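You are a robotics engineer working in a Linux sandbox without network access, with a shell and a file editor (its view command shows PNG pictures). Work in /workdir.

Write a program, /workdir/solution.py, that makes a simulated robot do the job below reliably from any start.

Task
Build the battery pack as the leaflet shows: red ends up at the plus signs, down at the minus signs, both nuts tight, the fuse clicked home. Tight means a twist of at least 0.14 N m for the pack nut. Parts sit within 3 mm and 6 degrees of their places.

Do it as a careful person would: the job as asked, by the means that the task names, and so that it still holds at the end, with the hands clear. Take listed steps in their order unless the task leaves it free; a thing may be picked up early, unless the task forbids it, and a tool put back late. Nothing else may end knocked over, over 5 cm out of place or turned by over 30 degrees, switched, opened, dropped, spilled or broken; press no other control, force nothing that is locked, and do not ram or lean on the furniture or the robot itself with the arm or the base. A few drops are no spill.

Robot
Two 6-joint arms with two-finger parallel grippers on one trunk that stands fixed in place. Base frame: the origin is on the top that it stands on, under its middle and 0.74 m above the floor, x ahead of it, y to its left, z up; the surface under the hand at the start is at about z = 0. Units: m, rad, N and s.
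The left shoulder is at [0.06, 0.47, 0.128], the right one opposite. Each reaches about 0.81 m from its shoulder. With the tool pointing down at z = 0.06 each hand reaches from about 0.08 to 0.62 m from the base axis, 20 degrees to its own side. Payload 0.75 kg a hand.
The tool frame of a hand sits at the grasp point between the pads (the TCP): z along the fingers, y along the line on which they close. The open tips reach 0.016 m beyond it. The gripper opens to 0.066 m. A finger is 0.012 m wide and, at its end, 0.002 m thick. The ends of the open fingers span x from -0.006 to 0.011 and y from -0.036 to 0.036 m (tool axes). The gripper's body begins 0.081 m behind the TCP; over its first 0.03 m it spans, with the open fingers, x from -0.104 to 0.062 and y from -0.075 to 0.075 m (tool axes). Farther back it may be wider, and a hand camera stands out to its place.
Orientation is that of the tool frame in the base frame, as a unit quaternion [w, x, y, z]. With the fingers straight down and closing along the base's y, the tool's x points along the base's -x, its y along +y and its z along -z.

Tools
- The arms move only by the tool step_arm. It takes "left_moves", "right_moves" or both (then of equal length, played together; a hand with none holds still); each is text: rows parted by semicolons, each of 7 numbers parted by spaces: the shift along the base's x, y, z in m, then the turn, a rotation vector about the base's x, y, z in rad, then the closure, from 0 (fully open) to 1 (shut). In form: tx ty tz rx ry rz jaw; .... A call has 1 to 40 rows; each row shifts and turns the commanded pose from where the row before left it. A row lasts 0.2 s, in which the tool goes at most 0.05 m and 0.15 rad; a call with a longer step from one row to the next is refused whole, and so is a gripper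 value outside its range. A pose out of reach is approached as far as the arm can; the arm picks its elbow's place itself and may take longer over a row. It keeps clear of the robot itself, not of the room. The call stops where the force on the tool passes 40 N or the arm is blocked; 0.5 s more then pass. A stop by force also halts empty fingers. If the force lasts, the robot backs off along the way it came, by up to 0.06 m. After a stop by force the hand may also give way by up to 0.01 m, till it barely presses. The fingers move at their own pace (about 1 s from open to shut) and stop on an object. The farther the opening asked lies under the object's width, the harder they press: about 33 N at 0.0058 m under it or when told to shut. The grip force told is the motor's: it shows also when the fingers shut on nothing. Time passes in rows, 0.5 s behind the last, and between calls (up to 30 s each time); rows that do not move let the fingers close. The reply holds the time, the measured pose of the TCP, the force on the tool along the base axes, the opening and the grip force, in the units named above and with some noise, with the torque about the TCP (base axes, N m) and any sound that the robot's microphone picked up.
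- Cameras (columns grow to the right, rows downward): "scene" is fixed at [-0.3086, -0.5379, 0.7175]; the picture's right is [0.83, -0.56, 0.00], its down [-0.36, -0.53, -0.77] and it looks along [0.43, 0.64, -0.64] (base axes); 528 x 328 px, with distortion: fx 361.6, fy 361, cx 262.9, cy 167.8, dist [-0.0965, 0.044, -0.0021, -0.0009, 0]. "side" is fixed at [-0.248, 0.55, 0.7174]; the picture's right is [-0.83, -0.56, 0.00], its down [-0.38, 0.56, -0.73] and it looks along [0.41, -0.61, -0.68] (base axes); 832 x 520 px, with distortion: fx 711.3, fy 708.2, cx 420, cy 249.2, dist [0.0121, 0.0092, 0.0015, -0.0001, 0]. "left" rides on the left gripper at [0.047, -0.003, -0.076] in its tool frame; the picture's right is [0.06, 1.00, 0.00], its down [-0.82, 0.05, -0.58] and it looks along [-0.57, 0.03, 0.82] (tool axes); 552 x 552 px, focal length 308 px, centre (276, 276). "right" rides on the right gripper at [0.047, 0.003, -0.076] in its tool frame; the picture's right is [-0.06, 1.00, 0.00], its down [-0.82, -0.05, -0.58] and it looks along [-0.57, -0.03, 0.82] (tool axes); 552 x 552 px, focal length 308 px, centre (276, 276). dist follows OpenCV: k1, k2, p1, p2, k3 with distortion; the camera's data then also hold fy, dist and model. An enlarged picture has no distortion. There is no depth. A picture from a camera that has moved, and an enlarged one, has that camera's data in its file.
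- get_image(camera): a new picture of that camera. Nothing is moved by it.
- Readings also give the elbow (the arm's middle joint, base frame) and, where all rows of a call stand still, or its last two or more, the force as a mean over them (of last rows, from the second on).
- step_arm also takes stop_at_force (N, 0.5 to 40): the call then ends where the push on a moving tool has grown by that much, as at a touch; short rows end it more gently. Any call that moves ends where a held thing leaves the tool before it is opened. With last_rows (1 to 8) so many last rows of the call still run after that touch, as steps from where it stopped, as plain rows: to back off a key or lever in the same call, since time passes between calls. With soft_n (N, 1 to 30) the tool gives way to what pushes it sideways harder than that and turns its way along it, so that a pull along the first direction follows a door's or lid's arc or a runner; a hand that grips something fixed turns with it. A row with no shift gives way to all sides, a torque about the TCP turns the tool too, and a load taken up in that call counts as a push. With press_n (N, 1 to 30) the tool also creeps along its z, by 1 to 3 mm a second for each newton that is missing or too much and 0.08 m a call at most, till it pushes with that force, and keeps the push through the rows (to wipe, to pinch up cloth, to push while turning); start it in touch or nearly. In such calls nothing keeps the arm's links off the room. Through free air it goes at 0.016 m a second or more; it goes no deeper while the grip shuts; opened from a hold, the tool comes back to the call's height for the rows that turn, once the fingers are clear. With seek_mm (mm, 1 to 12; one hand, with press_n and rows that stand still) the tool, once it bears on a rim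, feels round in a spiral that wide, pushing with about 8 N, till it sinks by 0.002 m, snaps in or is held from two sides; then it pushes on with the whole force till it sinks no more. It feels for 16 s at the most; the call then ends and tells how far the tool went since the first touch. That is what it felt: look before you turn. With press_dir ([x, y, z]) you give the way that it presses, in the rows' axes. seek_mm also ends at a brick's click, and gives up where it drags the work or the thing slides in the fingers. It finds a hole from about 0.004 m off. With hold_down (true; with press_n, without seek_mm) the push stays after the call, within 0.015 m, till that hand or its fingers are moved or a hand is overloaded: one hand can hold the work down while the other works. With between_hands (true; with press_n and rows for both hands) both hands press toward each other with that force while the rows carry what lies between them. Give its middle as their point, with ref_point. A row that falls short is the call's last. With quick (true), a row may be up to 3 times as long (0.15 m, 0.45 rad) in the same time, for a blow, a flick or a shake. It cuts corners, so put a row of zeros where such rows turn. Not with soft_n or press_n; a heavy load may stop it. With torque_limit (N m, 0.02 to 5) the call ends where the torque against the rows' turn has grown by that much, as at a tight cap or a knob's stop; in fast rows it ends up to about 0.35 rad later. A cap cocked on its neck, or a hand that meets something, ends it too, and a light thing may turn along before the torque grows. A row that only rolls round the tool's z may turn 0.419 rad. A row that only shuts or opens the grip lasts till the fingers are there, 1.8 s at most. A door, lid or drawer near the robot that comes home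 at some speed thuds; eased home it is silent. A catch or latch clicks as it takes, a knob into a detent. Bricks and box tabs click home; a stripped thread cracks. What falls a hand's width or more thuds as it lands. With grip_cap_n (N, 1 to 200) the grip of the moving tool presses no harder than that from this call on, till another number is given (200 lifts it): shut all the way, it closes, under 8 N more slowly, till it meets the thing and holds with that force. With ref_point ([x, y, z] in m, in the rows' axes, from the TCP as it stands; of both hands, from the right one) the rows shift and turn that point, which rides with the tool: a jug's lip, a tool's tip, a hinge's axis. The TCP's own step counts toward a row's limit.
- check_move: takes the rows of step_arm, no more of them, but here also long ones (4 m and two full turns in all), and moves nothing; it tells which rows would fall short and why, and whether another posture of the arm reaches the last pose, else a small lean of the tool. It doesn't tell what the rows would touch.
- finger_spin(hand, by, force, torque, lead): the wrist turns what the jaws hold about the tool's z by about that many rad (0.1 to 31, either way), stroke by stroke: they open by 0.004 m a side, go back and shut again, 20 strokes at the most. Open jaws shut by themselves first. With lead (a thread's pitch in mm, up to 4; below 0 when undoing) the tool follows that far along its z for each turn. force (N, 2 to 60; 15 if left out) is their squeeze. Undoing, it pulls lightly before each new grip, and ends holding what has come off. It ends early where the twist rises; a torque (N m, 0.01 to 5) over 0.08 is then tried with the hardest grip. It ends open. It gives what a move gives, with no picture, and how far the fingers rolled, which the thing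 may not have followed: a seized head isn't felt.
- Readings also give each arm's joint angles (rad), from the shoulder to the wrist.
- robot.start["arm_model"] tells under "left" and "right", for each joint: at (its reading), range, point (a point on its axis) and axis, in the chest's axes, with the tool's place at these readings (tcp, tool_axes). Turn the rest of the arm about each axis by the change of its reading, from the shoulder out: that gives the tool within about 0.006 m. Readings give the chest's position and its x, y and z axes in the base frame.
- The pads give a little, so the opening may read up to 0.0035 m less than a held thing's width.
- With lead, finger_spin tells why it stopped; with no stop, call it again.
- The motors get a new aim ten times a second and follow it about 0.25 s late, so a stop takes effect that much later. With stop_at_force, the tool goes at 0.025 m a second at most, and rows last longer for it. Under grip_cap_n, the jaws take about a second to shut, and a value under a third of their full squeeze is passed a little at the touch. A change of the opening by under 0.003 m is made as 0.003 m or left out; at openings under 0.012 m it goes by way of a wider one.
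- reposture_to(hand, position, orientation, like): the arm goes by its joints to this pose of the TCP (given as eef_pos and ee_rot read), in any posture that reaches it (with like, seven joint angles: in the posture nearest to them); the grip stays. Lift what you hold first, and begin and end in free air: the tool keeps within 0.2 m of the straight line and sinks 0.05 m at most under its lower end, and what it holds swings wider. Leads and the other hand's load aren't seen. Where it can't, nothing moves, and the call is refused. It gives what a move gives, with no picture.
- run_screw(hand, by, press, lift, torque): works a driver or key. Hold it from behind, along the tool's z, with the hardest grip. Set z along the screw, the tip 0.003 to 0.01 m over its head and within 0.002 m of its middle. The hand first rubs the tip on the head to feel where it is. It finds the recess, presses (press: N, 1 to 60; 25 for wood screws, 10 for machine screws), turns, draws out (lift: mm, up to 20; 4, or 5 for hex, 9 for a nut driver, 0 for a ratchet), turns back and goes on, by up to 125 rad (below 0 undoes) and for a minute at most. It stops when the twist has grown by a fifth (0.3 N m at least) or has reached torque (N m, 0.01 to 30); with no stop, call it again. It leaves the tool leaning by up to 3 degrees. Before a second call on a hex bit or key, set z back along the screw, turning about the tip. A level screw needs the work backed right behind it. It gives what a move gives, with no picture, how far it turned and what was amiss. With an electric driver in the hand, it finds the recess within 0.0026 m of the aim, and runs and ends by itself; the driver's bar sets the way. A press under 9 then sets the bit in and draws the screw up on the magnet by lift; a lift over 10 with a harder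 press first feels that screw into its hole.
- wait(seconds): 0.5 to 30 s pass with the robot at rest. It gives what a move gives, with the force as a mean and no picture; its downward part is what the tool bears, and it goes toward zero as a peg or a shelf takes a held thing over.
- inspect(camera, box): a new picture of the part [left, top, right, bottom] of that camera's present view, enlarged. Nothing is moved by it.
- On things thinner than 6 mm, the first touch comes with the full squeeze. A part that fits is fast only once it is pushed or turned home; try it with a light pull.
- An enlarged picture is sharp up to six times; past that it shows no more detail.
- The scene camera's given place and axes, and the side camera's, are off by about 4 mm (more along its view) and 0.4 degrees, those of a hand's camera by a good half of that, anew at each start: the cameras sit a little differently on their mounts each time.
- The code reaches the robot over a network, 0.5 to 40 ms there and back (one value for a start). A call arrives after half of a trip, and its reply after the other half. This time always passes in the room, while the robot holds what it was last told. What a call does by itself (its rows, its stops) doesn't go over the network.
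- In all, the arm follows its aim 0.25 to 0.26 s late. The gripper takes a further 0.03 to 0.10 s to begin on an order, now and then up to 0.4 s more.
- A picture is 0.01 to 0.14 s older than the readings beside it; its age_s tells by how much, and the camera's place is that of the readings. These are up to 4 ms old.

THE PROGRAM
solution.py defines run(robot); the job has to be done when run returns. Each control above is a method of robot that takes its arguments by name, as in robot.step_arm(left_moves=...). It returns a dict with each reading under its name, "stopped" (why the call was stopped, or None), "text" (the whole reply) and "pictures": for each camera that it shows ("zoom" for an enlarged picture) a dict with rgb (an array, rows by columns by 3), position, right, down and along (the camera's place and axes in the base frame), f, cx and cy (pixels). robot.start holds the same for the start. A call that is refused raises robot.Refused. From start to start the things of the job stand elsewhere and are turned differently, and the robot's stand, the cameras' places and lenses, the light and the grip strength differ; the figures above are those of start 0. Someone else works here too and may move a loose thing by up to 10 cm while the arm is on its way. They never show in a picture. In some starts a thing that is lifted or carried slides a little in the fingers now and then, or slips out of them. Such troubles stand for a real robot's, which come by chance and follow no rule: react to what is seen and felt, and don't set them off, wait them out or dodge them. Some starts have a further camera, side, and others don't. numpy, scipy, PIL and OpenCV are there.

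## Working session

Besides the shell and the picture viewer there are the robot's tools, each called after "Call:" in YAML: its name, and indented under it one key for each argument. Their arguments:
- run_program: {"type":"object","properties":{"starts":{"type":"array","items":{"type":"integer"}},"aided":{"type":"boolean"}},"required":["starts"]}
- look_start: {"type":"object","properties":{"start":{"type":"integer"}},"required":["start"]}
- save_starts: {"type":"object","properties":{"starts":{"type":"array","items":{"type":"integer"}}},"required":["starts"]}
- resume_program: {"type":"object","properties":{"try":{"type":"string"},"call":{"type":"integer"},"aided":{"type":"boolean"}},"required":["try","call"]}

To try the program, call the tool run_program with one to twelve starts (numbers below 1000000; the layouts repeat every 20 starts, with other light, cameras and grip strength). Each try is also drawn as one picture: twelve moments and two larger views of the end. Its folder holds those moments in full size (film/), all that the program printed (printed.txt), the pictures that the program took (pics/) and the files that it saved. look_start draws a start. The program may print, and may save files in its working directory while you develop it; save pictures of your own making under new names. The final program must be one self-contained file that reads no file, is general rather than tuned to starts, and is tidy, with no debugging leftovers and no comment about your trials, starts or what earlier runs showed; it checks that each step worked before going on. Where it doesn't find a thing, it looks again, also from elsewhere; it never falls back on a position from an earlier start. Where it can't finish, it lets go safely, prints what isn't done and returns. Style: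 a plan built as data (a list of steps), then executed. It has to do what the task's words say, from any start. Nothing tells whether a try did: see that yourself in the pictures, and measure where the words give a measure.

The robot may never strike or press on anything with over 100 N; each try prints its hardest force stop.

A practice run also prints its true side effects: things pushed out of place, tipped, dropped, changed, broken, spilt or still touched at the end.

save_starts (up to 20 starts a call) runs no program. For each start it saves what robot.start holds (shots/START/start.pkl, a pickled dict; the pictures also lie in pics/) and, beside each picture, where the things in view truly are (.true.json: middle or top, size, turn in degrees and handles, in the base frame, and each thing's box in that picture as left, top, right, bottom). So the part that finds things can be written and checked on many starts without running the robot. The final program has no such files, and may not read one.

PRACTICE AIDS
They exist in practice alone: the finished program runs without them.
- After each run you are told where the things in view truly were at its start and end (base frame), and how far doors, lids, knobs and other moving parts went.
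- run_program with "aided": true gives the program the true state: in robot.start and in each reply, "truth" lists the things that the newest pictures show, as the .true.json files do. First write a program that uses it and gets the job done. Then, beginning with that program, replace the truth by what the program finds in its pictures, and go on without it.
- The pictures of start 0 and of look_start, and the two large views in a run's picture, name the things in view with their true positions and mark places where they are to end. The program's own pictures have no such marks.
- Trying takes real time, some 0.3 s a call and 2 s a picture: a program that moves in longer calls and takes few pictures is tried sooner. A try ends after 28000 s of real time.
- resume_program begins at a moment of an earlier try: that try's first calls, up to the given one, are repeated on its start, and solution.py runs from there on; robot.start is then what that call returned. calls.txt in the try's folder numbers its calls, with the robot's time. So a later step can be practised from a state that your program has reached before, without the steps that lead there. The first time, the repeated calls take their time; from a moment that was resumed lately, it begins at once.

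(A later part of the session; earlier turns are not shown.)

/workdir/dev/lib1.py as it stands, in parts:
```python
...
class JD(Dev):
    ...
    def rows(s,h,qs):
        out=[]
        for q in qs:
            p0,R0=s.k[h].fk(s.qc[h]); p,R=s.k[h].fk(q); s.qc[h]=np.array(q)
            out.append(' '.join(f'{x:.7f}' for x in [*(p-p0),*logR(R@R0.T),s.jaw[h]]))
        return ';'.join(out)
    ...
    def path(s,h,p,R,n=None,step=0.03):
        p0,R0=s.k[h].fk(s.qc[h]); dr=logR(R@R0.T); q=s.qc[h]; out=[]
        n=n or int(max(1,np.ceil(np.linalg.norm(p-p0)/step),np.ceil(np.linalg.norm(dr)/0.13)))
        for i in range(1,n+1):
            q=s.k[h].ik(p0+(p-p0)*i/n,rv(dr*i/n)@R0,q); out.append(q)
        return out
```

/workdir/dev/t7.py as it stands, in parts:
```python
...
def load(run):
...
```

View /workdir/dev/t.png

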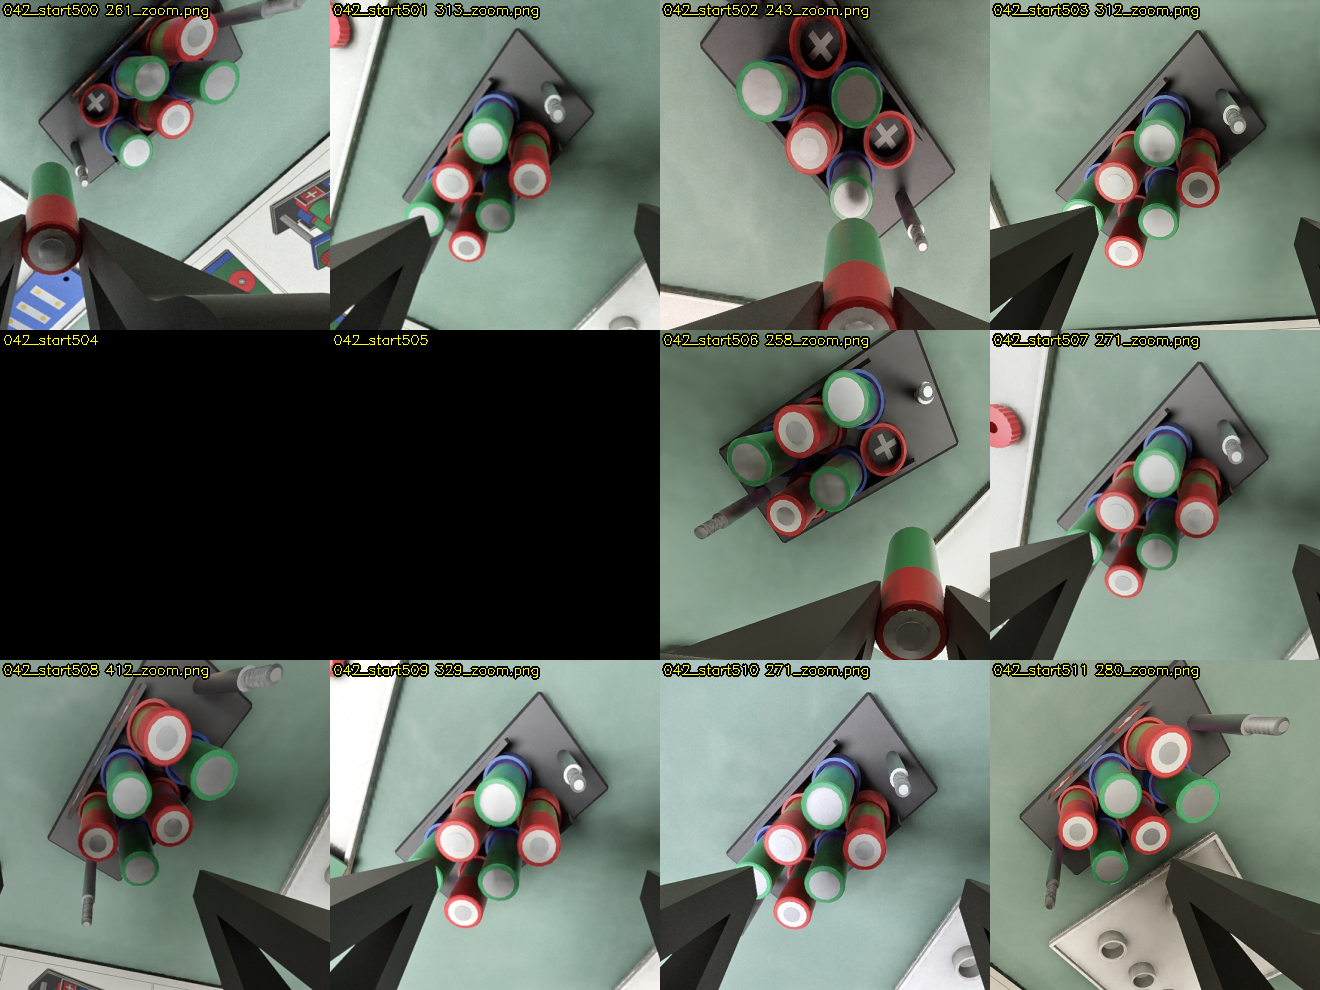

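```bash
cd /workdir/dev; cat > t107.py <<'E'
# polarity sheet from the program's own pictures: the last zoom on the holder before the plate is fetched
import sys,glob,json,cv2,numpy as np,os
out=[]
for d in sorted(glob.glob('/workdir/runs/'+sys.argv[1]+'*')):
    name=d.split('/')[-1]; rows=[]
    for f in sorted(glob.glob(d+'/pics/*.png'),key=lambda f:int(os.path.basename(f).split('_')[0])):
        n=int(os.path.basename(f).split('_')[0])
        if n<200: continue
        im=cv2.resize(cv2.imread(f),(330,330),interpolation=cv2.INTER_AREA); h=cv2.cvtColor(im,cv2.COLOR_BGR2HSV)
        j=json.load(open(f[:-3]+'json')); p,a=np.array(j['position']),np.array(j['along'])
        hit=p+a*(0.03-p[2])/a[2]
        blue=((h[...,0]>100)&(h[...,0]<125)&(h[...,1]>90)&(h[...,2]>90)).mean()
        rows.append((n,f,im,blue,hit))
    k=next(i for i,r in enumerate(rows) if r[3]>0.06 and 'zoom' in r[1])
    back=int(dict(a.split('=') for a in sys.argv[2:]).get(name[-3:],0))
    c=[r for r in rows[:k] if 'zoom' in r[1] and abs(r[4][1])<0.11][-1-back]
    im=c[2]
    for col,t in(((0,0,0),3),((0,255,255),1)): cv2.putText(im,name+' '+str(c[0]),(3,14),0,.45,col,t)
    out.append(im)
while len(out)%4: out.append(0*out[0])
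cv2.imwrite('t.png',np.vstack([np.hstack(out[i:i+4]) for i in range(0,len(out),4)]))
E
time python t107.py 042
```

```text
real	0m15.852s
user	0m15.378s
sys	0m1.019s
```

View /workdir/dev/t.png

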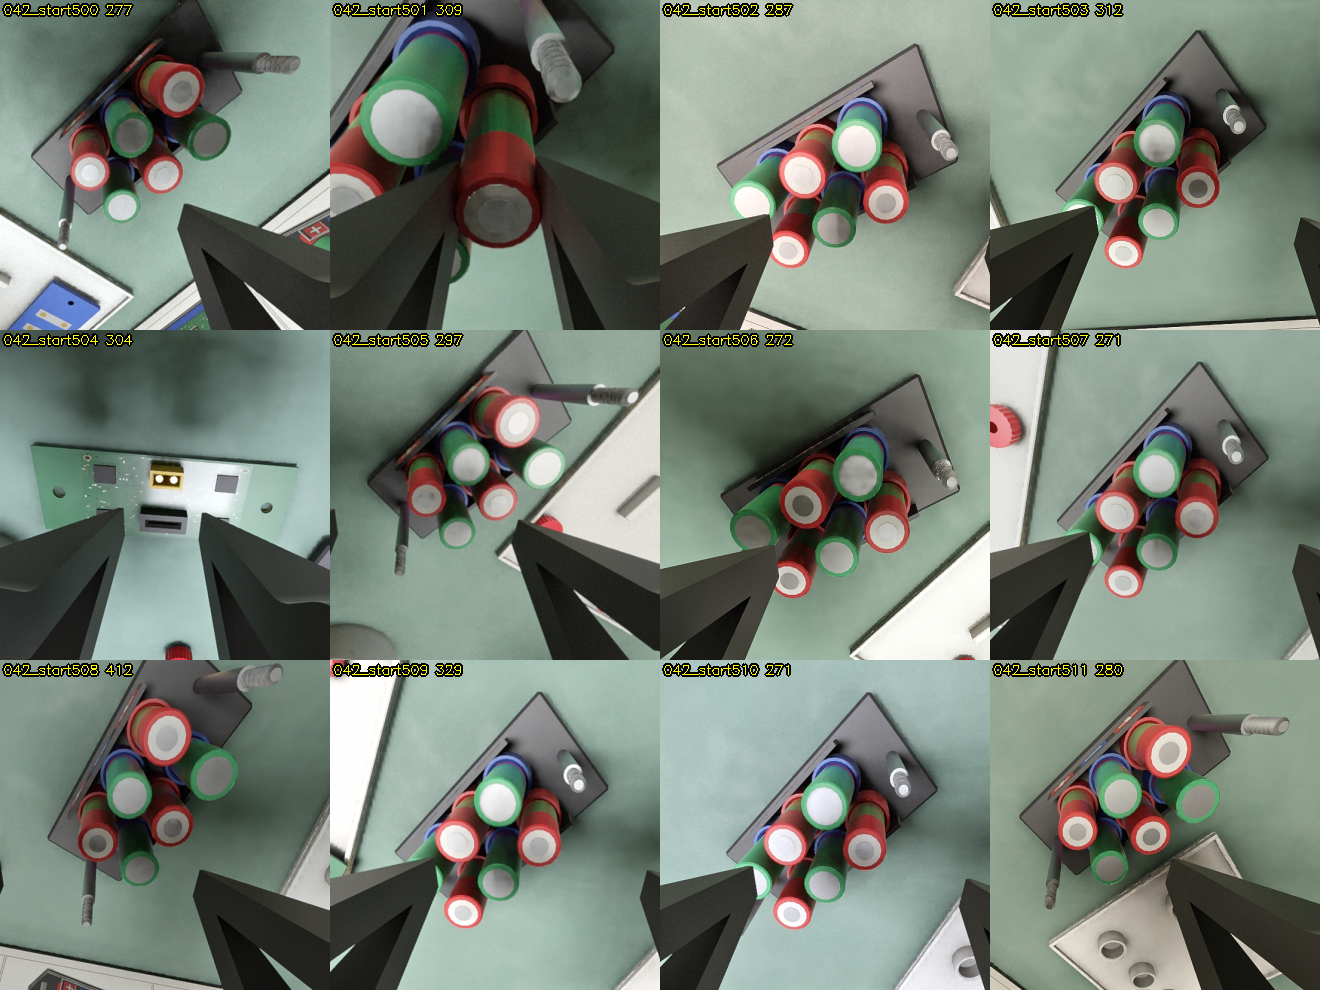

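```bash
cd /workdir/dev; cat > t108.py <<'E'
import sys,glob,cv2,numpy as np,os
d=glob.glob('/workdir/runs/'+sys.argv[1]+'*')[0]; out=[]
for rng in sys.argv[2:]:
    a,b=map(int,rng.split('-'))
    for f in sorted(glob.glob(d+'/pics/*.png'),key=lambda f:int(os.path.basename(f).split('_')[0])):
        n=int(os.path.basename(f).split('_')[0])
        if a<=n<=b:
            im=cv2.resize(cv2.imread(f),(260,260),interpolation=cv2.INTER_AREA)
            for col,t in(((0,0,0),3),((0,255,255),1)): cv2.putText(im,os.path.basename(f),(3,14),0,.45,col,t)
            out.append(im)
while len(out)%5: out.append(0*out[0])
print(len(out)); cv2.imwrite('t.png',np.vstack([np.hstack(out[i:i+5]) for i in range(0,len(out),5)]))
E
python t108.py 042_start504 275-292 755-829
```

```text
10
```

View /workdir/dev/t.png

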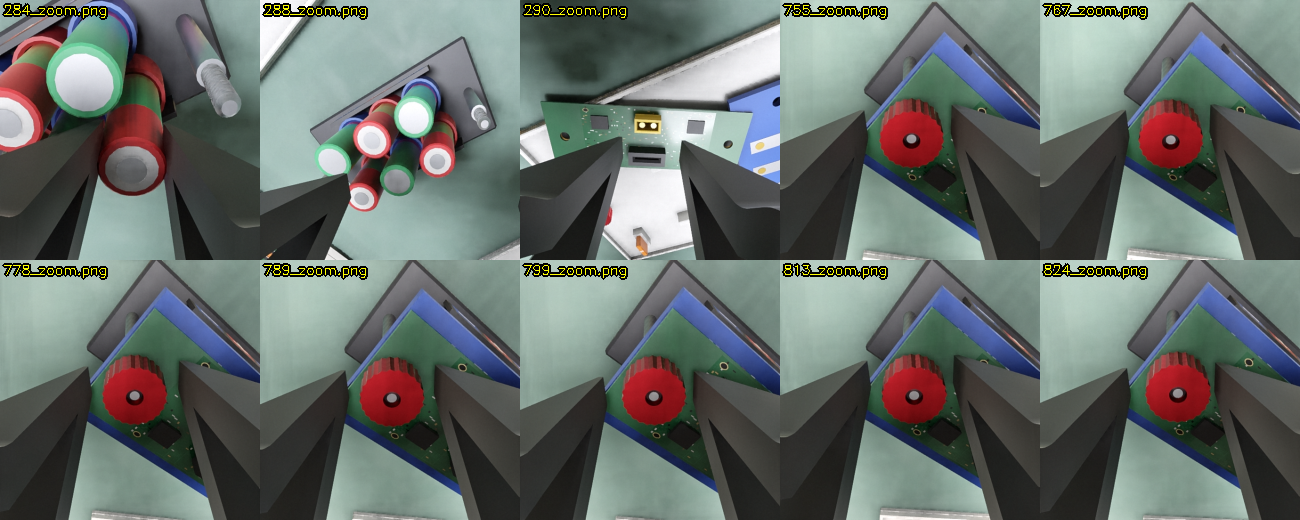

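```bash
cd /workdir/dev; python t108.py 042_start504 830-1200; ls ../runs/042_start504/pics | sort -n | tail -2
```

```text
15
886_zoom.json
886_zoom.png
```

View /workdir/dev/t.png

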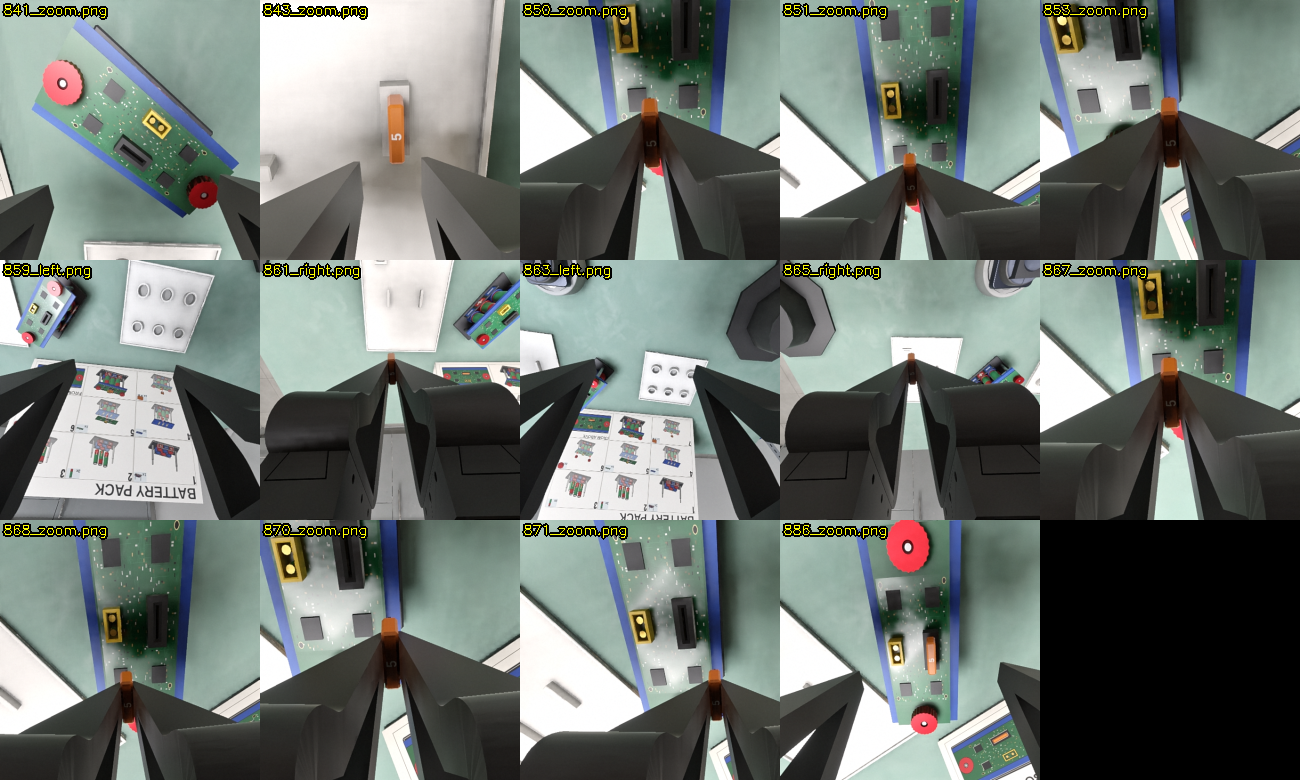

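```bash
cd /workdir/runs; for k in fuse nut cell plate board; do echo $k; grep -h "in hand $k" 04[01]_*/trace.txt 039_*/trace.txt | awk '{for(i=1;i<=NF;i++) if($i=="hand"){print $(i+2), $(i+3)}}' | sort -n | awk '{a[NR]=$1" ("$2")"} END{print NR, "min", a[1], a[2], a[3], a[4], "p10", a[int(NR*0.1)+1], "med", a[int(NR/2)]}'; done; grep -H "in hand fuse" 041_*/trace.txt | cut -c1-170; cat ../dev/src/c_fit.py
```

```text
fuse
158 min 0.471 (16) 0.531 (17) 0.656 (21) 0.667 (20) p10 0.81 (17) med 0.949 (37)
nut
257 min 0.434 (23) 0.458 (22) 0.51 (25) 0.521 (25) p10 0.585 (31) med 0.878 (43)
cell
661 min 0.622 (46) 0.623 (43) 0.651 (41) 0.653 (47) p10 0.754 (52) med 0.879 (58)
plate
106 min 0.92 (299) 0.923 (287) 0.923 (300) 0.934 (285) p10 0.954 (314) med 0.977 (299)
board
122 min 0.475 (66) 0.496 (69) 0.5 (69) 0.545 (73) p10 0.681 (160) med 0.797 (185)
041_start400/trace.txt:[721  1140]   in hand fuse 1.0 32 off [ 0.79 -0.   -1.45  0.03  0.92 -0.08] 0.004
041_start400/trace.txt:[724  1142]   in hand fuse 0.875 28 off [-0.14 -0.03  0.85 -0.27 -0.02 -0.  ] 0.004
041_start403/trace.txt:[878  1282]   in hand fuse 1.0 22 off [ 0.17 -0.01 -0.97 -0.02  0.07  0.1 ] 0.004
041_start403/trace.txt:[881  1284]   in hand fuse 1.0 24 off [ 0.16 -0.   -0.61 -0.01  0.16 -0.07] 0.004
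041_start404/trace.txt:[722  1115]   in hand fuse 0.84 21 off [-0.08 -0.09  1.01  0.31 -0.36  0.25] 0.004
041_start404/trace.txt:[725  1117]   in hand fuse 0.938 30 off [ 0.1   0.1  -1.52 -0.02  1.43 -0.1 ] 0.004
041_start407/trace.txt:[753  1222]   in hand fuse 0.875 28 off [-0.28 -0.02  1.92 -0.12 -0.19  0.06] 0.004
041_start407/trace.txt:[756  1225]   in hand fuse 1.0 24 off [ 1.13  0.1  -3.78 -0.29  0.75  0.31] 0.004
041_start409/trace.txt:[764  1196]   in hand fuse 1.0 28 off [-0.43 -0.1  -1.13  0.02  0.35 -0.16] 0.004
041_start409/trace.txt:[767  1198]   in hand fuse 1.0 26 off [-0.04  0.05 -0.19 -0.1   0.18 -0.07] 0.004
041_start412/trace.txt:[742  1183]   in hand fuse 0.818 18 off [ 0.67  0.08 -0.71  0.09  0.39  0.13] 0.004
041_start412/trace.txt:[745  1185]   in hand fuse 0.909 20 off [ 0.06  0.05  0.04 -0.23 -0.44 -0.08] 0.004
041_start414/trace.txt:[764  1185]   in hand fuse 0.938 30 off [ 1.03 -0.12 -2.01  0.3  -7.82 -0.03] 0.004
041_start414/trace.txt:[767  1187]   in hand fuse 0.667 20 off [ 0.37  0.15 -1.14  0.22  0.99  0.48] 0.004
041_start415/trace.txt:[665  1053]   in hand fuse 1.0 30 off [ 0.2   0.11 -1.43 -0.26  1.13 -0.16] 0.004
041_start415/trace.txt:[668  1055]   in hand fuse 0.81 17 off [-0.16  0.01  0.79 -0.   -0.42  0.09] 0.004
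041_start416/trace.txt:[726  1145]   in hand fuse 0.833 20 off [-0.54 -0.07  0.63  0.31 -0.53  0.03] 0.004
041_start416/trace.txt:[729  1147]   in hand fuse 0.875 21 off [ 1.15  0.2  -3.15 -0.18  0.1   0.39] 0.004
041_start418/trace.txt:[690  1060]   in hand fuse 1.0 25 off [ 0.87 -0.07 -1.45  0.36  0.69  0.02] 0.004
041_start418/trace.txt:[693  1062]   in hand fuse 0.96 24 off [ 0.16  0.02 -0.4  -0.08 -0.18 -0.01] 0.004
041_start419/trace.txt:[719  1096]   in hand fuse 1.0 22 off [ 0.17  0.15 -2.49  0.22  0.7   0.15] 0.004
041_start419/trace.txt:[722  1098]   in hand fuse 0.909 20 off [ 0.25  0.06 -0.7   0.05  0.09  0.06] 0.004
041_start426/trace.txt:[645  1025]   in hand fuse 1.0 22 off [ 0.93  0.13 -1.14  0.18  0.69  0.29] 0.004
041_start426/trace.txt:[648  1027]   in hand fuse 0.818 18 off [-0.4  -0.09  1.42  0.2  -0.21 -0.05] 0.004
# ---------------------------------------------------------------- fitting shapes to pictures

class View:
    """A picture with its camera's pose; cover lists (shape, pose) of things that may be in the way."""

    def __init__(self, picture, camera, cover=()):
        self.rgb = picture["rgb"].astype(np.float32)
        self.f, self.centre = picture["f"], np.array([picture["cx"], picture["cy"]]) - 0.5
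        self.camera, self.cover = camera, list(cover)
        self.size = np.array(self.rgb.shape[1::-1])
        self.blurs, self.masks = {}, {}

    def behind(self, cover):
        """The same picture with more things in the way."""
        view = copy.copy(self)
        view.cover = self.cover + list(cover)
        return view

    def blurred(self, width):
        if width not in self.blurs:
            self.blurs[width] = cv2.GaussianBlur(self.rgb, (0, 0), width)
        return self.blurs[width]

    def mask(self, first, last, least):
        """One where the hue is between first and last, with the least saturation, and zero elsewhere."""
        if (first, last) not in self.masks:
            hue, saturation, value = cv2.split(cv2.cvtColor(self.blurred(0.6) / 255, cv2.COLOR_RGB2HSV))
            tinted = (hue - first) % 360 < last - first
            self.masks[first, last] = np.float32(tinted & (saturation > least) & (value > 0.12))
        return self.masks[first, last]

    def project(self, points):
        local = apply(inv(self.camera), points)
        return self.centre + self.f * local[..., :2] / np.maximum(local[..., 2:], 1e-3)

    def scale(self, point):
        """Pixels to the metre at a point."""
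        return self.f / max(apply(inv(self.camera), point)[2], 0.03)

    def on_level(self, pixels, z):
        pixels = (np.asarray(pixels, float) - self.centre) / self.f
        ray = np.concatenate([pixels, np.ones(pixels.shape[:-1] + (1,))], axis=-1) @ self.camera[:3, :3].T
        return self.camera[:3, 3] + ray * (z - self.camera[2, 3]) / np.minimum(ray[..., 2:], -1e-3)

    def shows(self, points):
        """Which of the points are in the picture and not behind its cover."""
        pixels = self.project(points)
        shown = np.all((pixels > 3) & (pixels < self.size - 4), axis=1)
        for shape, T in self.cover:
            back = inv(T)
            shown &= ~shape.hides(apply(back, points), apply(back, self.camera[:3, 3]))
        return shown

    def sample(self, pixels, blur=0.6):
        pixels = np.asarray(pixels, np.float32)
        return cv2.remap(self.blurred(blur), pixels[..., 0], pixels[..., 1], cv2.INTER_LINEAR,
                         borderMode=cv2.BORDER_REPLICATE)

    def outline(self, shape, T):
        """The shape's visible edge points: in its own frame, in the picture, outward normals, paints."""
        rows = shape.edges(apply(inv(T), self.camera[:3, 3]))
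        rows = rows[self.shows(apply(T, rows[:, :3]))]
        pixels, ahead, inside = (self.project(apply(T, rows[:, :3] + 1e-4 * step))
                                 for step in (0, rows[:, 3:6], rows[:, 6:9]))
        normals = (ahead - pixels)[:, ::-1] * (1, -1)
        normals /= np.maximum(np.linalg.norm(normals, axis=1, keepdims=True), 1e-9)
        normals *= np.where(np.sum(normals * (inside - pixels), axis=1) > 0, -1, 1)[:, None]
        return rows[:, :3], pixels, normals, rows[:, 9:]

    def exposure(self, shape, T):
        """The share of the shape's edges that this picture would show."""
        rows = shape.edges(apply(inv(T), self.camera[:3, 3]))
        return float(np.mean(self.shows(apply(T, rows[:, :3])))) if len(rows) else 0.0


def contrast(step, paints):
    """How well colour steps (inside less outside; points by tries by rgb) agree with the paints."""
    plain = 0.4 * np.sqrt(np.einsum("ntc,ntc->nt", step, step))
    return np.where(np.any(paints, axis=1)[:, None], (step @ paints[:, :, None].astype(np.float32))[..., 0], plain)


def find_edges(view, shape, T, reach):
    """For each visible edge point, how far out along its normal the edge is seen (pixels), or nan."""
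    points, pixels, normals, paints = view.outline(shape, T)
    if not len(points):
        return points, pixels, normals, np.zeros(0)
    offsets = np.arange(-reach - 1, reach + 1.01, 0.5)
    profile = view.sample(pixels[:, None] + offsets[None, :, None] * normals[:, None])
    score, offsets = contrast(profile[:, :-4] - profile[:, 4:], paints), offsets[2:-2]
    peaks = (score[:, 1:-1] >= score[:, :-2]) & (score[:, 1:-1] > score[:, 2:]) & (score[:, 1:-1] > 9)
    liking = peaks * np.sqrt(np.abs(score[:, 1:-1])) * np.exp(-0.5 * (offsets[1:-1] / reach) ** 2)
    best, rows = liking.argmax(1) + 1, np.arange(len(points))
    before, top, after = (score[rows, best + k] for k in (-1, 0, 1))
    found = offsets[best] + 0.25 * (before - after) / np.minimum(before - 2 * top + after, -1e-6)
    return points, pixels, normals, np.where(peaks.any(1), found, np.nan)


def snap(view, shape, guesses, reach, across=EZ):
    """Slide each guessed pose by up to reach, square to across, to where its edges match; the best come first."""
    flats = swing(EZ, across)[:, :2].T
    span = reach * view.scale(guesses[0][:3, 3])
    steps = int(np.clip(span / 1.5, 2, 14))
    slides = np.array([pair for pair in itertools.product(range(-steps, steps + 1), repeat=2)
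                       if np.hypot(*pair) <= steps]) @ flats * reach / steps
    stride = round(max(1.5, span / steps) * 2) / 2
    ranked = []
    for T in guesses:
        points, _, normals, paints = view.outline(shape, T)
        if len(points) < 12:
            continue
        some = slice(None, None, max(1, len(points) // 120))
        pixels, out = view.project(apply(T, points[some])[:, None] + slides), stride * normals[some, None]
        step = view.sample(pixels - out, 0.6 * stride) - view.sample(pixels + out, 0.6 * stride)
        score = np.clip(contrast(step, paints[some]), -10, 35).mean(0) * len(points) / (len(points) + 15)
        score *= 1 - 0.15 * np.sum(slides ** 2, axis=1) / reach ** 2
        ranked.append((score.max(), shifted(T, slides[score.argmax()])))
    return [T for _, T in sorted(ranked, key=lambda pair: -pair[0])]


class Fit:
    """A fitted pose, the share and number of edge points that agree, and what they tell (information)."""

    def __init__(self, T, share=0.0, count=0, information=np.zeros((6, 6))):
        self.pose, self.share, self.count, self.information = T, share, count, information

    @property
    def merit(self):
        return self.share * self.count / (self.count + 8)

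    @property
    def evidence(self):
        return self.share * self.count


def best_of(fits):
    return max(fits, key=lambda found: found.merit, default=Fit(np.eye(4)))


def fit(view, shape, T, spread, prior=None, reaches=(6, 4, 3, 2, 2), axes=np.eye(3)):
    """Fit the shape's pose; spread is how far it may be from prior, along (mm) and about (degrees) the axes."""
    prior = T if prior is None else prior
    to_axes = np.kron(np.eye(2), axes.T @ prior[:3, :3]) / (np.array(spread) * np.repeat([MM, DEG], 3))[:, None]
    stiffness = to_axes.T @ to_axes
    for reach in reaches:
        points, pixels, normals, gaps = find_edges(view, shape, T, reach)
        total, seen = len(gaps), np.isfinite(gaps)
        if seen.sum() < 8:
            return Fit(T)
        points, pixels, normals, gaps = points[seen], pixels[seen], normals[seen], gaps[seen]
        moved = points + 1e-6 * np.concatenate([np.eye(3)[:, None] + 0 * points, np.cross(np.eye(3)[:, None], points)])
        slopes = 1e6 * np.sum((view.project(apply(T, moved)) - pixels) * normals, axis=2).T
        away, step = six_of(inv(prior) @ T), np.zeros(6)
        for scale in np.geomspace(reach, max(0.7, reach / 4), 5):
            weights = 1 / (1 + ((gaps - slopes @ step) / scale) ** 2) ** 2
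            information = slopes.T @ (weights[:, None] * slopes)
            step = np.linalg.solve(information + stiffness, slopes.T @ (weights * gaps) - stiffness @ away)
        T = T @ nudge(step)
    agree = int(np.sum(np.abs(gaps - slopes @ step) < max(1.0, 0.25 * MM * view.scale(T[:3, 3]))))
    return Fit(T, agree / total, agree, information)


def polish(view, shape, found, spread, prior, tilts):
    """Try the fit again from poses tilted by each of these angles, since a steep view tells little of the tilt."""
    for tilt in tilts:
        middle = pose(apply(found.pose, shape.middle * (1, 1, 0.6)))
        turns = [pose(matrix=rot(tilt * DEG * np.array([np.cos(way), np.sin(way), 0]))) for way in np.arange(6) * 60 * DEG]
        found = best_of([found] + [fit(view, shape, middle @ turn @ inv(middle) @ found.pose, spread, prior, (5, 3, 2, 2))
                                   for turn in turns])
    return found
```

```bash
cd /workdir/dev; cat src/f_parts.py
```

```text
# ---------------------------------------------------------------- the parts (mm, each in its own frame)

SOCKETS = [(x, y) for y in (12, -12) for x in (0, -24, 24)]
POSTS = [(-52, 0), (52, 0)]
ON_SIDE, ON_FACE, OVER = rot(90 * DEG * EY), rot(90 * DEG * EX), rot(180 * DEG * EX)

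# Colours as ranges of hue (degrees) with the least saturation.
HUES = {"red": (-22, 14, 0.3), "orange": (14, 38, 0.3), "yellow": (36, 64, 0.3), "blue": (203, 250, 0.38)}


def is_plus(x, y):
    return (x == 0) == (y > 0)


def post_end(x, y, start):
    return Rod(x, y, (start, 92.2), 2.47, ANY, (), 1), disc(x, y, 93.6, 1.56, ANY, 1)


def holder_shape():
    pieces = [bevelled((-62, 62), (-30, 30), (0, 8), 1.6, DARK, foot=False)]
    for x, y in SOCKETS:
        rim, paint, side = *((RED_RIM, RED) if is_plus(x, y) else (BLUE_RIM, BLUE)), np.sign(y)
        label = [(x + dx, 26.33 * side, z) for dx, z in ((-9.25, 9.85), (9.25, 9.85), (9.25, 25.9), (-9.25, 25.9))]
        pieces += [Rod(x, y, (6, 26.7), 12.1), disc(x, y, 28, 12.18, rim, 3), disc(x, y, 26.8, 9.2, minus(rim), 3),
                   polygon(label, paint, 4, side * EY)]
    for x, y in POSTS:
        pieces += [Rod(x, y, (20, 74), 3.4, ANY, (), 3), *post_end(x, y, 76)]
    return Shape(*pieces, box((-36, 36), (-26, -24.5), (6, 27.9)), box((-36, 36), (24.5, 26), (6, 27.9)))


def cell_shape():
    return Shape(Rod(0, 0, (-31.35, 9.3), 9.1, GREEN, (0,)), Rod(0, 0, (9.3, 31.15), 9.1, RED, (1,)), band(9.3, 9.1, RED),
                 disc(0, 0, 31.85, 6.98, minus(RED)), disc(0, 0, -32.5, 6.83, minus(GREEN)))


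def plate_shape():
    strips = [patch((x - 5.2, x + 5.2), (-18.2, 18.2), 0.2, NOT_BLUE) for x in (-24, 0, 24)]
    dots = [disc(x, y, 0.4, 2.84, YELLOW) for x, y in SOCKETS]
    holes = [disc(x, y, z, 2.8, NOT_BLUE, 1) for x, y in POSTS for z in (0, -3.2)]
    cups = [box((-36, 36), (-24, 24), (-9.5, -3.2)), *(disc(x, y, -9.5, 11.9, ANY, 3, -EZ) for x, y in SOCKETS)]
    return Shape(box((-62, 62), (-27, 27), (-3.2, 0), BLUE), *cups, *strips, *dots, *holes)


def board_shape():
    chips = [box((x - 5, x + 5), (y - 4, y + 4), (0, 2), NOT_GREEN, 2) for x in (-29, 29) for y in (-11, 11)]
    eyelets = [piece for x, y in POSTS
               for piece in (Rod(x, y, (-4, -2), 7.1), disc(x, y, 0, 2.97, ANY, 1),
                             disc(x, y, -4, 7.1, RED_RIM, 1), disc(x, y, -4, 3.6, minus(RED_RIM), 2))]
    sockets = box((-11.55, 11.55), (-13.65, -4.35), (0, 9), NOT_GREEN, 2), box((-7.5, 7.5), (9, 17), (0, 9), YELLOW, 2)
    return Shape(box((-62, 62), (-21, 21), (-2, 0), GREEN, glossy_back=True), *sockets, *chips, *eyelets)


def nut_shape():
    bores = [disc(0, 0, z, radius, (-1, 0.3, 0.3), 0.8) for z, radius in ((0, 2.76), (-12.9, 3.3))]
    lip = NearRim(round_edge(0, 0, -12.9 * MM, 6 * MM, (1, 0, 0), 0.5 * MM), -EZ, 0.7)
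    return Shape(Rod(0, 0, (-10.1, 0), 9.62, RED, gap=1.5), Rod(0, 0, (-12.85, -10.1), 5.9, ANY, (), 1.5), *bores, lip)


def fuse_shape():
    blades = [polygon([(x + dx, y, z) for dx, z in ((-2.66, -12), (2.66, -12), (2.66, -19.8), (-2.66, -19.8))], ANY, 0.8,
                      np.sign(y) * EY, 0.65) for x in (-4.7, 4.7) for y in (-0.4, 0.4)]
    body = bevelled((-9.45, 9.45), (-2.5, 2.5), (-12, 0), 0.75, ORANGE, 1)
    return Shape(body, box((-7.3, 7.3), (-0.4, 0.4), (-19.8, -12)), *blades)


def tray_shape(x, y, *fittings):
    rims = [box(xs, ys, (0, 9)) for side in (-1, 1)
            for xs, ys in (((side * x, side * (x - 3)), (-y, y)), ((-x, x), (side * y, side * (y - 3))))]
    return Shape(box((-x, x), (-y, y), (0, 4)), *rims, *fittings, patch((-x, x), (-y, y), 9.2, WHITE, 6))


def leaflet_shape():
    face = [(0, -210, 0), (178, -210, 256), (178, 210, 256), (0, 210, 0)]
    return Shape(Solid(face + [(193, -210, 0), (193, 210, 0)]), polygon(np.array(face) - (0.5, 0, 0), WHITE, 10))


def lying(z, matrix=np.eye(3), turns=1, arc=360, middle=0):
    """The poses in which a thing rests at a height (mm), at so many turns about the vertical."""
    yaws = middle + arc * ((np.arange(turns) + 0.5) / turns - 0.5)
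    return [pose((0, 0, z * MM), rot(yaw * DEG * EZ) @ matrix) for yaw in yaws]


class Grasp:
    """A way to hold a thing (mm).

    From so far off, the fingers pass point along approach, by depth, and close on width, or on up to more than that.
    """

    def __init__(self, point, approach, closing, depth, width, gap, middle=PAD_MIDDLE / MM, cost=0.0,
                 off=STAND_OFF / MM, more=2):
        across = np.cross(closing, approach)
        self.pose = pose((np.array(point) + approach * (depth - TIP / MM) - across * middle) * MM,
                         np.c_[across, closing, approach])
        self.depth, self.width, self.widest, self.cost = depth * MM, width * MM, (width + more) * MM, cost
        self.opening, self.stand_off = min(OPENING, (width + 2 * gap) * MM), off * MM


def around(count):
    return [rot(2 * np.pi * k / count * EZ) for k in range(count)]


def grasps_over_end(z, way, *how):
    return [Grasp((0, 0, z), way * EZ, spin @ EY, *how) for spin in around(24)]


def grasps_leaning(z, way, leans, *how, **options):
    return [Grasp((0, 0, z), spin @ about_y(side * lean * DEG) @ (way * EZ), spin @ EY, *how, **options)
            for spin in around(12) for lean in leans for side in (1, -1)]


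def grasps_from_side(places, *how, spins=12, cost=2):
    """Round a rod from its side, at places given as (z, lean)."""
    return [Grasp((0, 0, z), spin @ about_y(lean * DEG) @ EX, way * spin @ EY, *how, cost=cost + abs(lean) / 30)
            for z, lean in places for spin in around(spins) for way in (1, -1)]


def grasps_across(places, depth, gap, approach=-EZ, **options):
    """Square or leaning, either way round, at places given as (point, closing axis, width); the first is the best."""
    return [Grasp(point, rot(lean * DEG * closing) @ approach, way * closing, depth, width, gap,
                  cost=0.3 * rank + abs(lean) / 8, **options)
            for rank, (point, closing, width) in enumerate(places) for way in (1, -1) for lean in (0, 20, -20, 35, -35)]


class Kind:
    """What a kind of thing looks like, how it lies and how it is held.

    It is sought where its colours show at mark, within reach of that, in each of its rests; it may be rise higher or
    lower than such a rest and lean by so many degrees. Once it has fallen, it may also lie in one of its falls, or
    show one of its backs, which are kinds with other colours.
    Turned about its z by a turn over folds it is the same.
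    """

    def __init__(self, name, shape, rests, count=1, colours="", mark=(0, 0, 0), reach=0, rise=1.0, lean=0.2, folds=1,
                 grasps=(), falls=(), backs=()):
        self.name, self.shape, self.rests, self.count, self.colours = name, shape, rests, count, colours.split()
        self.mark, self.reach, self.spread = np.array(mark) * MM, reach * MM, (30, 30, rise, lean, lean, 20)
        self.turns, self.grasps = [pose(matrix=spin) for spin in around(folds)], grasps
        self.falls, self.backs = list(falls), list(backs)
        self.skin, self.round, self.wide = shape.skin(4 * MM) if grasps else None, folds > 2, shape.radius > 0.05

    def at_rest(self, T):
        """A pose turned about the thing's middle, so that it stands or lies level on the nearest of its sides."""
        up = max(np.vstack([np.eye(3), -np.eye(3)]) if not self.round else (EZ, -EZ, unit(T[2, :3] * (1, 1, 0))),
                 key=lambda side: side @ T[2, :3])
        middle = pose(apply(T, self.shape.middle))
        return middle @ pose(matrix=swing(T[:3, :3] @ up, EZ)) @ inv(middle) @ T

    def joined(self, part, T):
        """This kind with a part fixed to it; a wide part, which covers it, is from then on what it is found by."""
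        whole = copy.copy(self)
        whole.shape = Shape(*self.shape.pieces, Placed(part.shape, T, part.wide))
        if part.wide:
            whole.colours, whole.mark, whole.reach = part.colours, apply(T, part.mark), part.reach
        return whole


LEAFLET = Kind("leaflet", leaflet_shape(), [lying(0, turns=9, arc=36)])
CELL_TRAY = Kind("cell tray", tray_shape(80, 85, *(Rod(x, y, (4, 18), 12.5) for x in (-35, 35) for y in (-50, 0, 50))),
                 [lying(0, turns=15, arc=75)])
LID_TRAY = Kind("lid tray", tray_shape(105, 90, box((-79, -69), (-62, -38), (4, 12)),
                                       *(box((-28, 3), (y - 2.5, y + 2.5), (4, 16)) for y in (-35, 35))),
                [lying(0, turns=15, arc=75)])
HOLDER = Kind("holder", holder_shape(), [lying(0, turns=36)], 1, "red blue", (0, 0, 25), 30, 0.7,
              grasps=[Grasp((way * x, 0, 26), -EZ, way * EY, 12, 52, 7, cost=cost, off=75)
                      for way in (1, -1) for x, cost in ((18, 0), (-24, 0.5))])
CELL = Kind("cell", cell_shape(), [lying(35), lying(11, ON_SIDE, 24), lying(33, OVER)], 6, "red", (0, 0, 20), 12, 2.5, 3, 24,
            [*grasps_over_end(32.5, -1, 13, 18, 5, 2), *grasps_over_end(-32.5, 1, 13, 18, 5, 2),
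             *grasps_from_side(((-12, 0), (12, 0), (-24, 0), (24, 0), (-16, -30), (16, 30)), 5, 18, 5),
             *grasps_from_side(((-14, 0), (14, 0)), 3, 18, 3, spins=36, cost=4),
             *grasps_from_side(((-26, -42), (26, 42), (-26, -25), (26, 25)), 4, 18, 3, spins=24, cost=5)])
PLATE = Kind("plate", plate_shape(), [lying(14, turns=24, arc=180)], 1, "blue", (0, 0, 0), 40, 2.5, 3, 2,
             grasps_across([((x, 0, 0), EY, 54) for x in (0, -20, 20)], 6.5, 6)
             + grasps_across([((x, 0, -9.3), EY, 47.8) for x in (-24, 24)], 5, 7, EZ, more=8), [lying(2, OVER, 24, 180)])
BOARD_BACK = Kind("board", board_shape(), mark=(0, 0, -4), reach=8,
                  rests=[lying(z, about_y(lean * DEG) @ OVER, 72) for z, lean in ((10, 0), (12, 10), (20, 20))])
BOARD = Kind("board", board_shape(), [lying(14, turns=36)], 1, "yellow", (0, 13, 7), 8, 5, 8,
             grasps=grasps_across([((0, 1.7, 9), EY, 30.7), ((0, -9, 9), EX, 23.1), ((0, 13, 9), EX, 15)], 7, 5)
             + grasps_across([((x, 0, -2), EY, 42) for x in (-32, 32)], 5, 6, EZ),
             backs=[BOARD_BACK])
NUT = Kind("nut", nut_shape(), [lying(16)], 2, "red", (0, 0, -5), 8, 2.5, 12, 24,
           [*grasps_over_end(0, -1, 8, 20, 4, 0), *grasps_over_end(-10.1, 1, 6, 20, 4, 0),
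            *grasps_from_side(((-6, -25), (-5.5, -38)), 4, 20, 4),
            *grasps_leaning(-4, -1, [28], 4.5, 20, 4, cost=4), *grasps_leaning(-6.5, 1, [28], 2.5, 20, 4, cost=4)],
           [lying(11.5, ON_SIDE, 18), lying(2, OVER), lying(15, rot(38 * DEG * EY), 8)])
FUSE = Kind("fuse", fuse_shape(), [lying(24, turns=18, arc=180)], 1, "orange", (0, 0, -6), 6, 1.5, 1.5, 2,
            grasps_across([((0, 0, 0), EY, 5)], 8, 5)
            + [Grasp((0, 2.5 * side, -8), unit(slope * EZ - side * EY), way * EX, 4, 18.9, 4, cost=cost)
               for side in (1, -1) for way in (1, -1) for slope, cost in ((0.3, 2), (0, 2.5))]
            + [Grasp((9.45 * side, 0, -6), -side * EX, way * EY, 7, 5, 5, cost=3) for side in (1, -1) for way in (1, -1)],
            [lying(4.5, ON_FACE, 24), lying(11.5, ON_SIDE, 24)])
WHITE_THINGS, LOOSE = (LEAFLET, LID_TRAY, CELL_TRAY), (CELL, BOARD, PLATE, NUT, FUSE)
FIXTURES = Shape(Rod(0, 0, (0, 45), 52), Rod(0, 0, (45, 115), 42), Rod(-155, 0, (540, 800), 70),
                 Solid([(x + dx, dy, z) for x, z in ((0, 110), (-155, 560)) for dx in (-28, 28) for dy in (-26, 26)]),
                 *(Rod(60, y, zs, radius) for y in (-470, 470) for zs, radius in (((0, 15), 108), ((15, 190), 70))))
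```

```bash
cd /workdir/dev; python t108.py 042_start503 255-345
```

```text
25
```

View /workdir/dev/t.png

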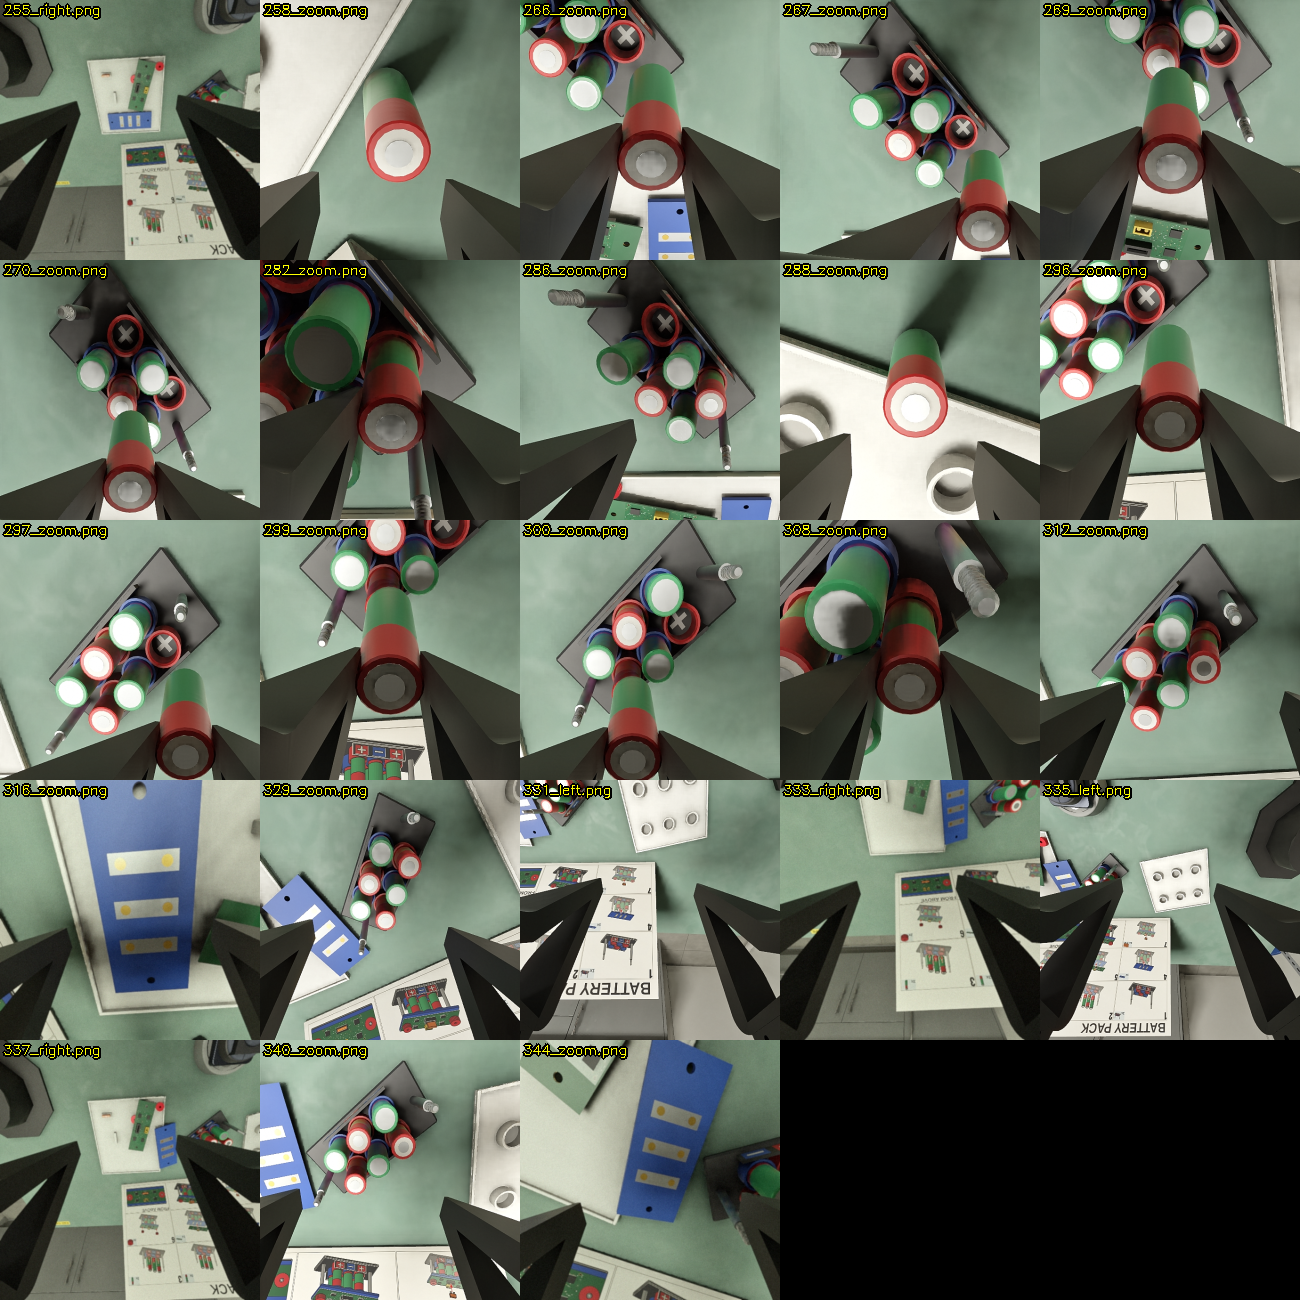

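```bash
cd /workdir/dev; python t108.py 042_start503 205-254
```

```text
15
```

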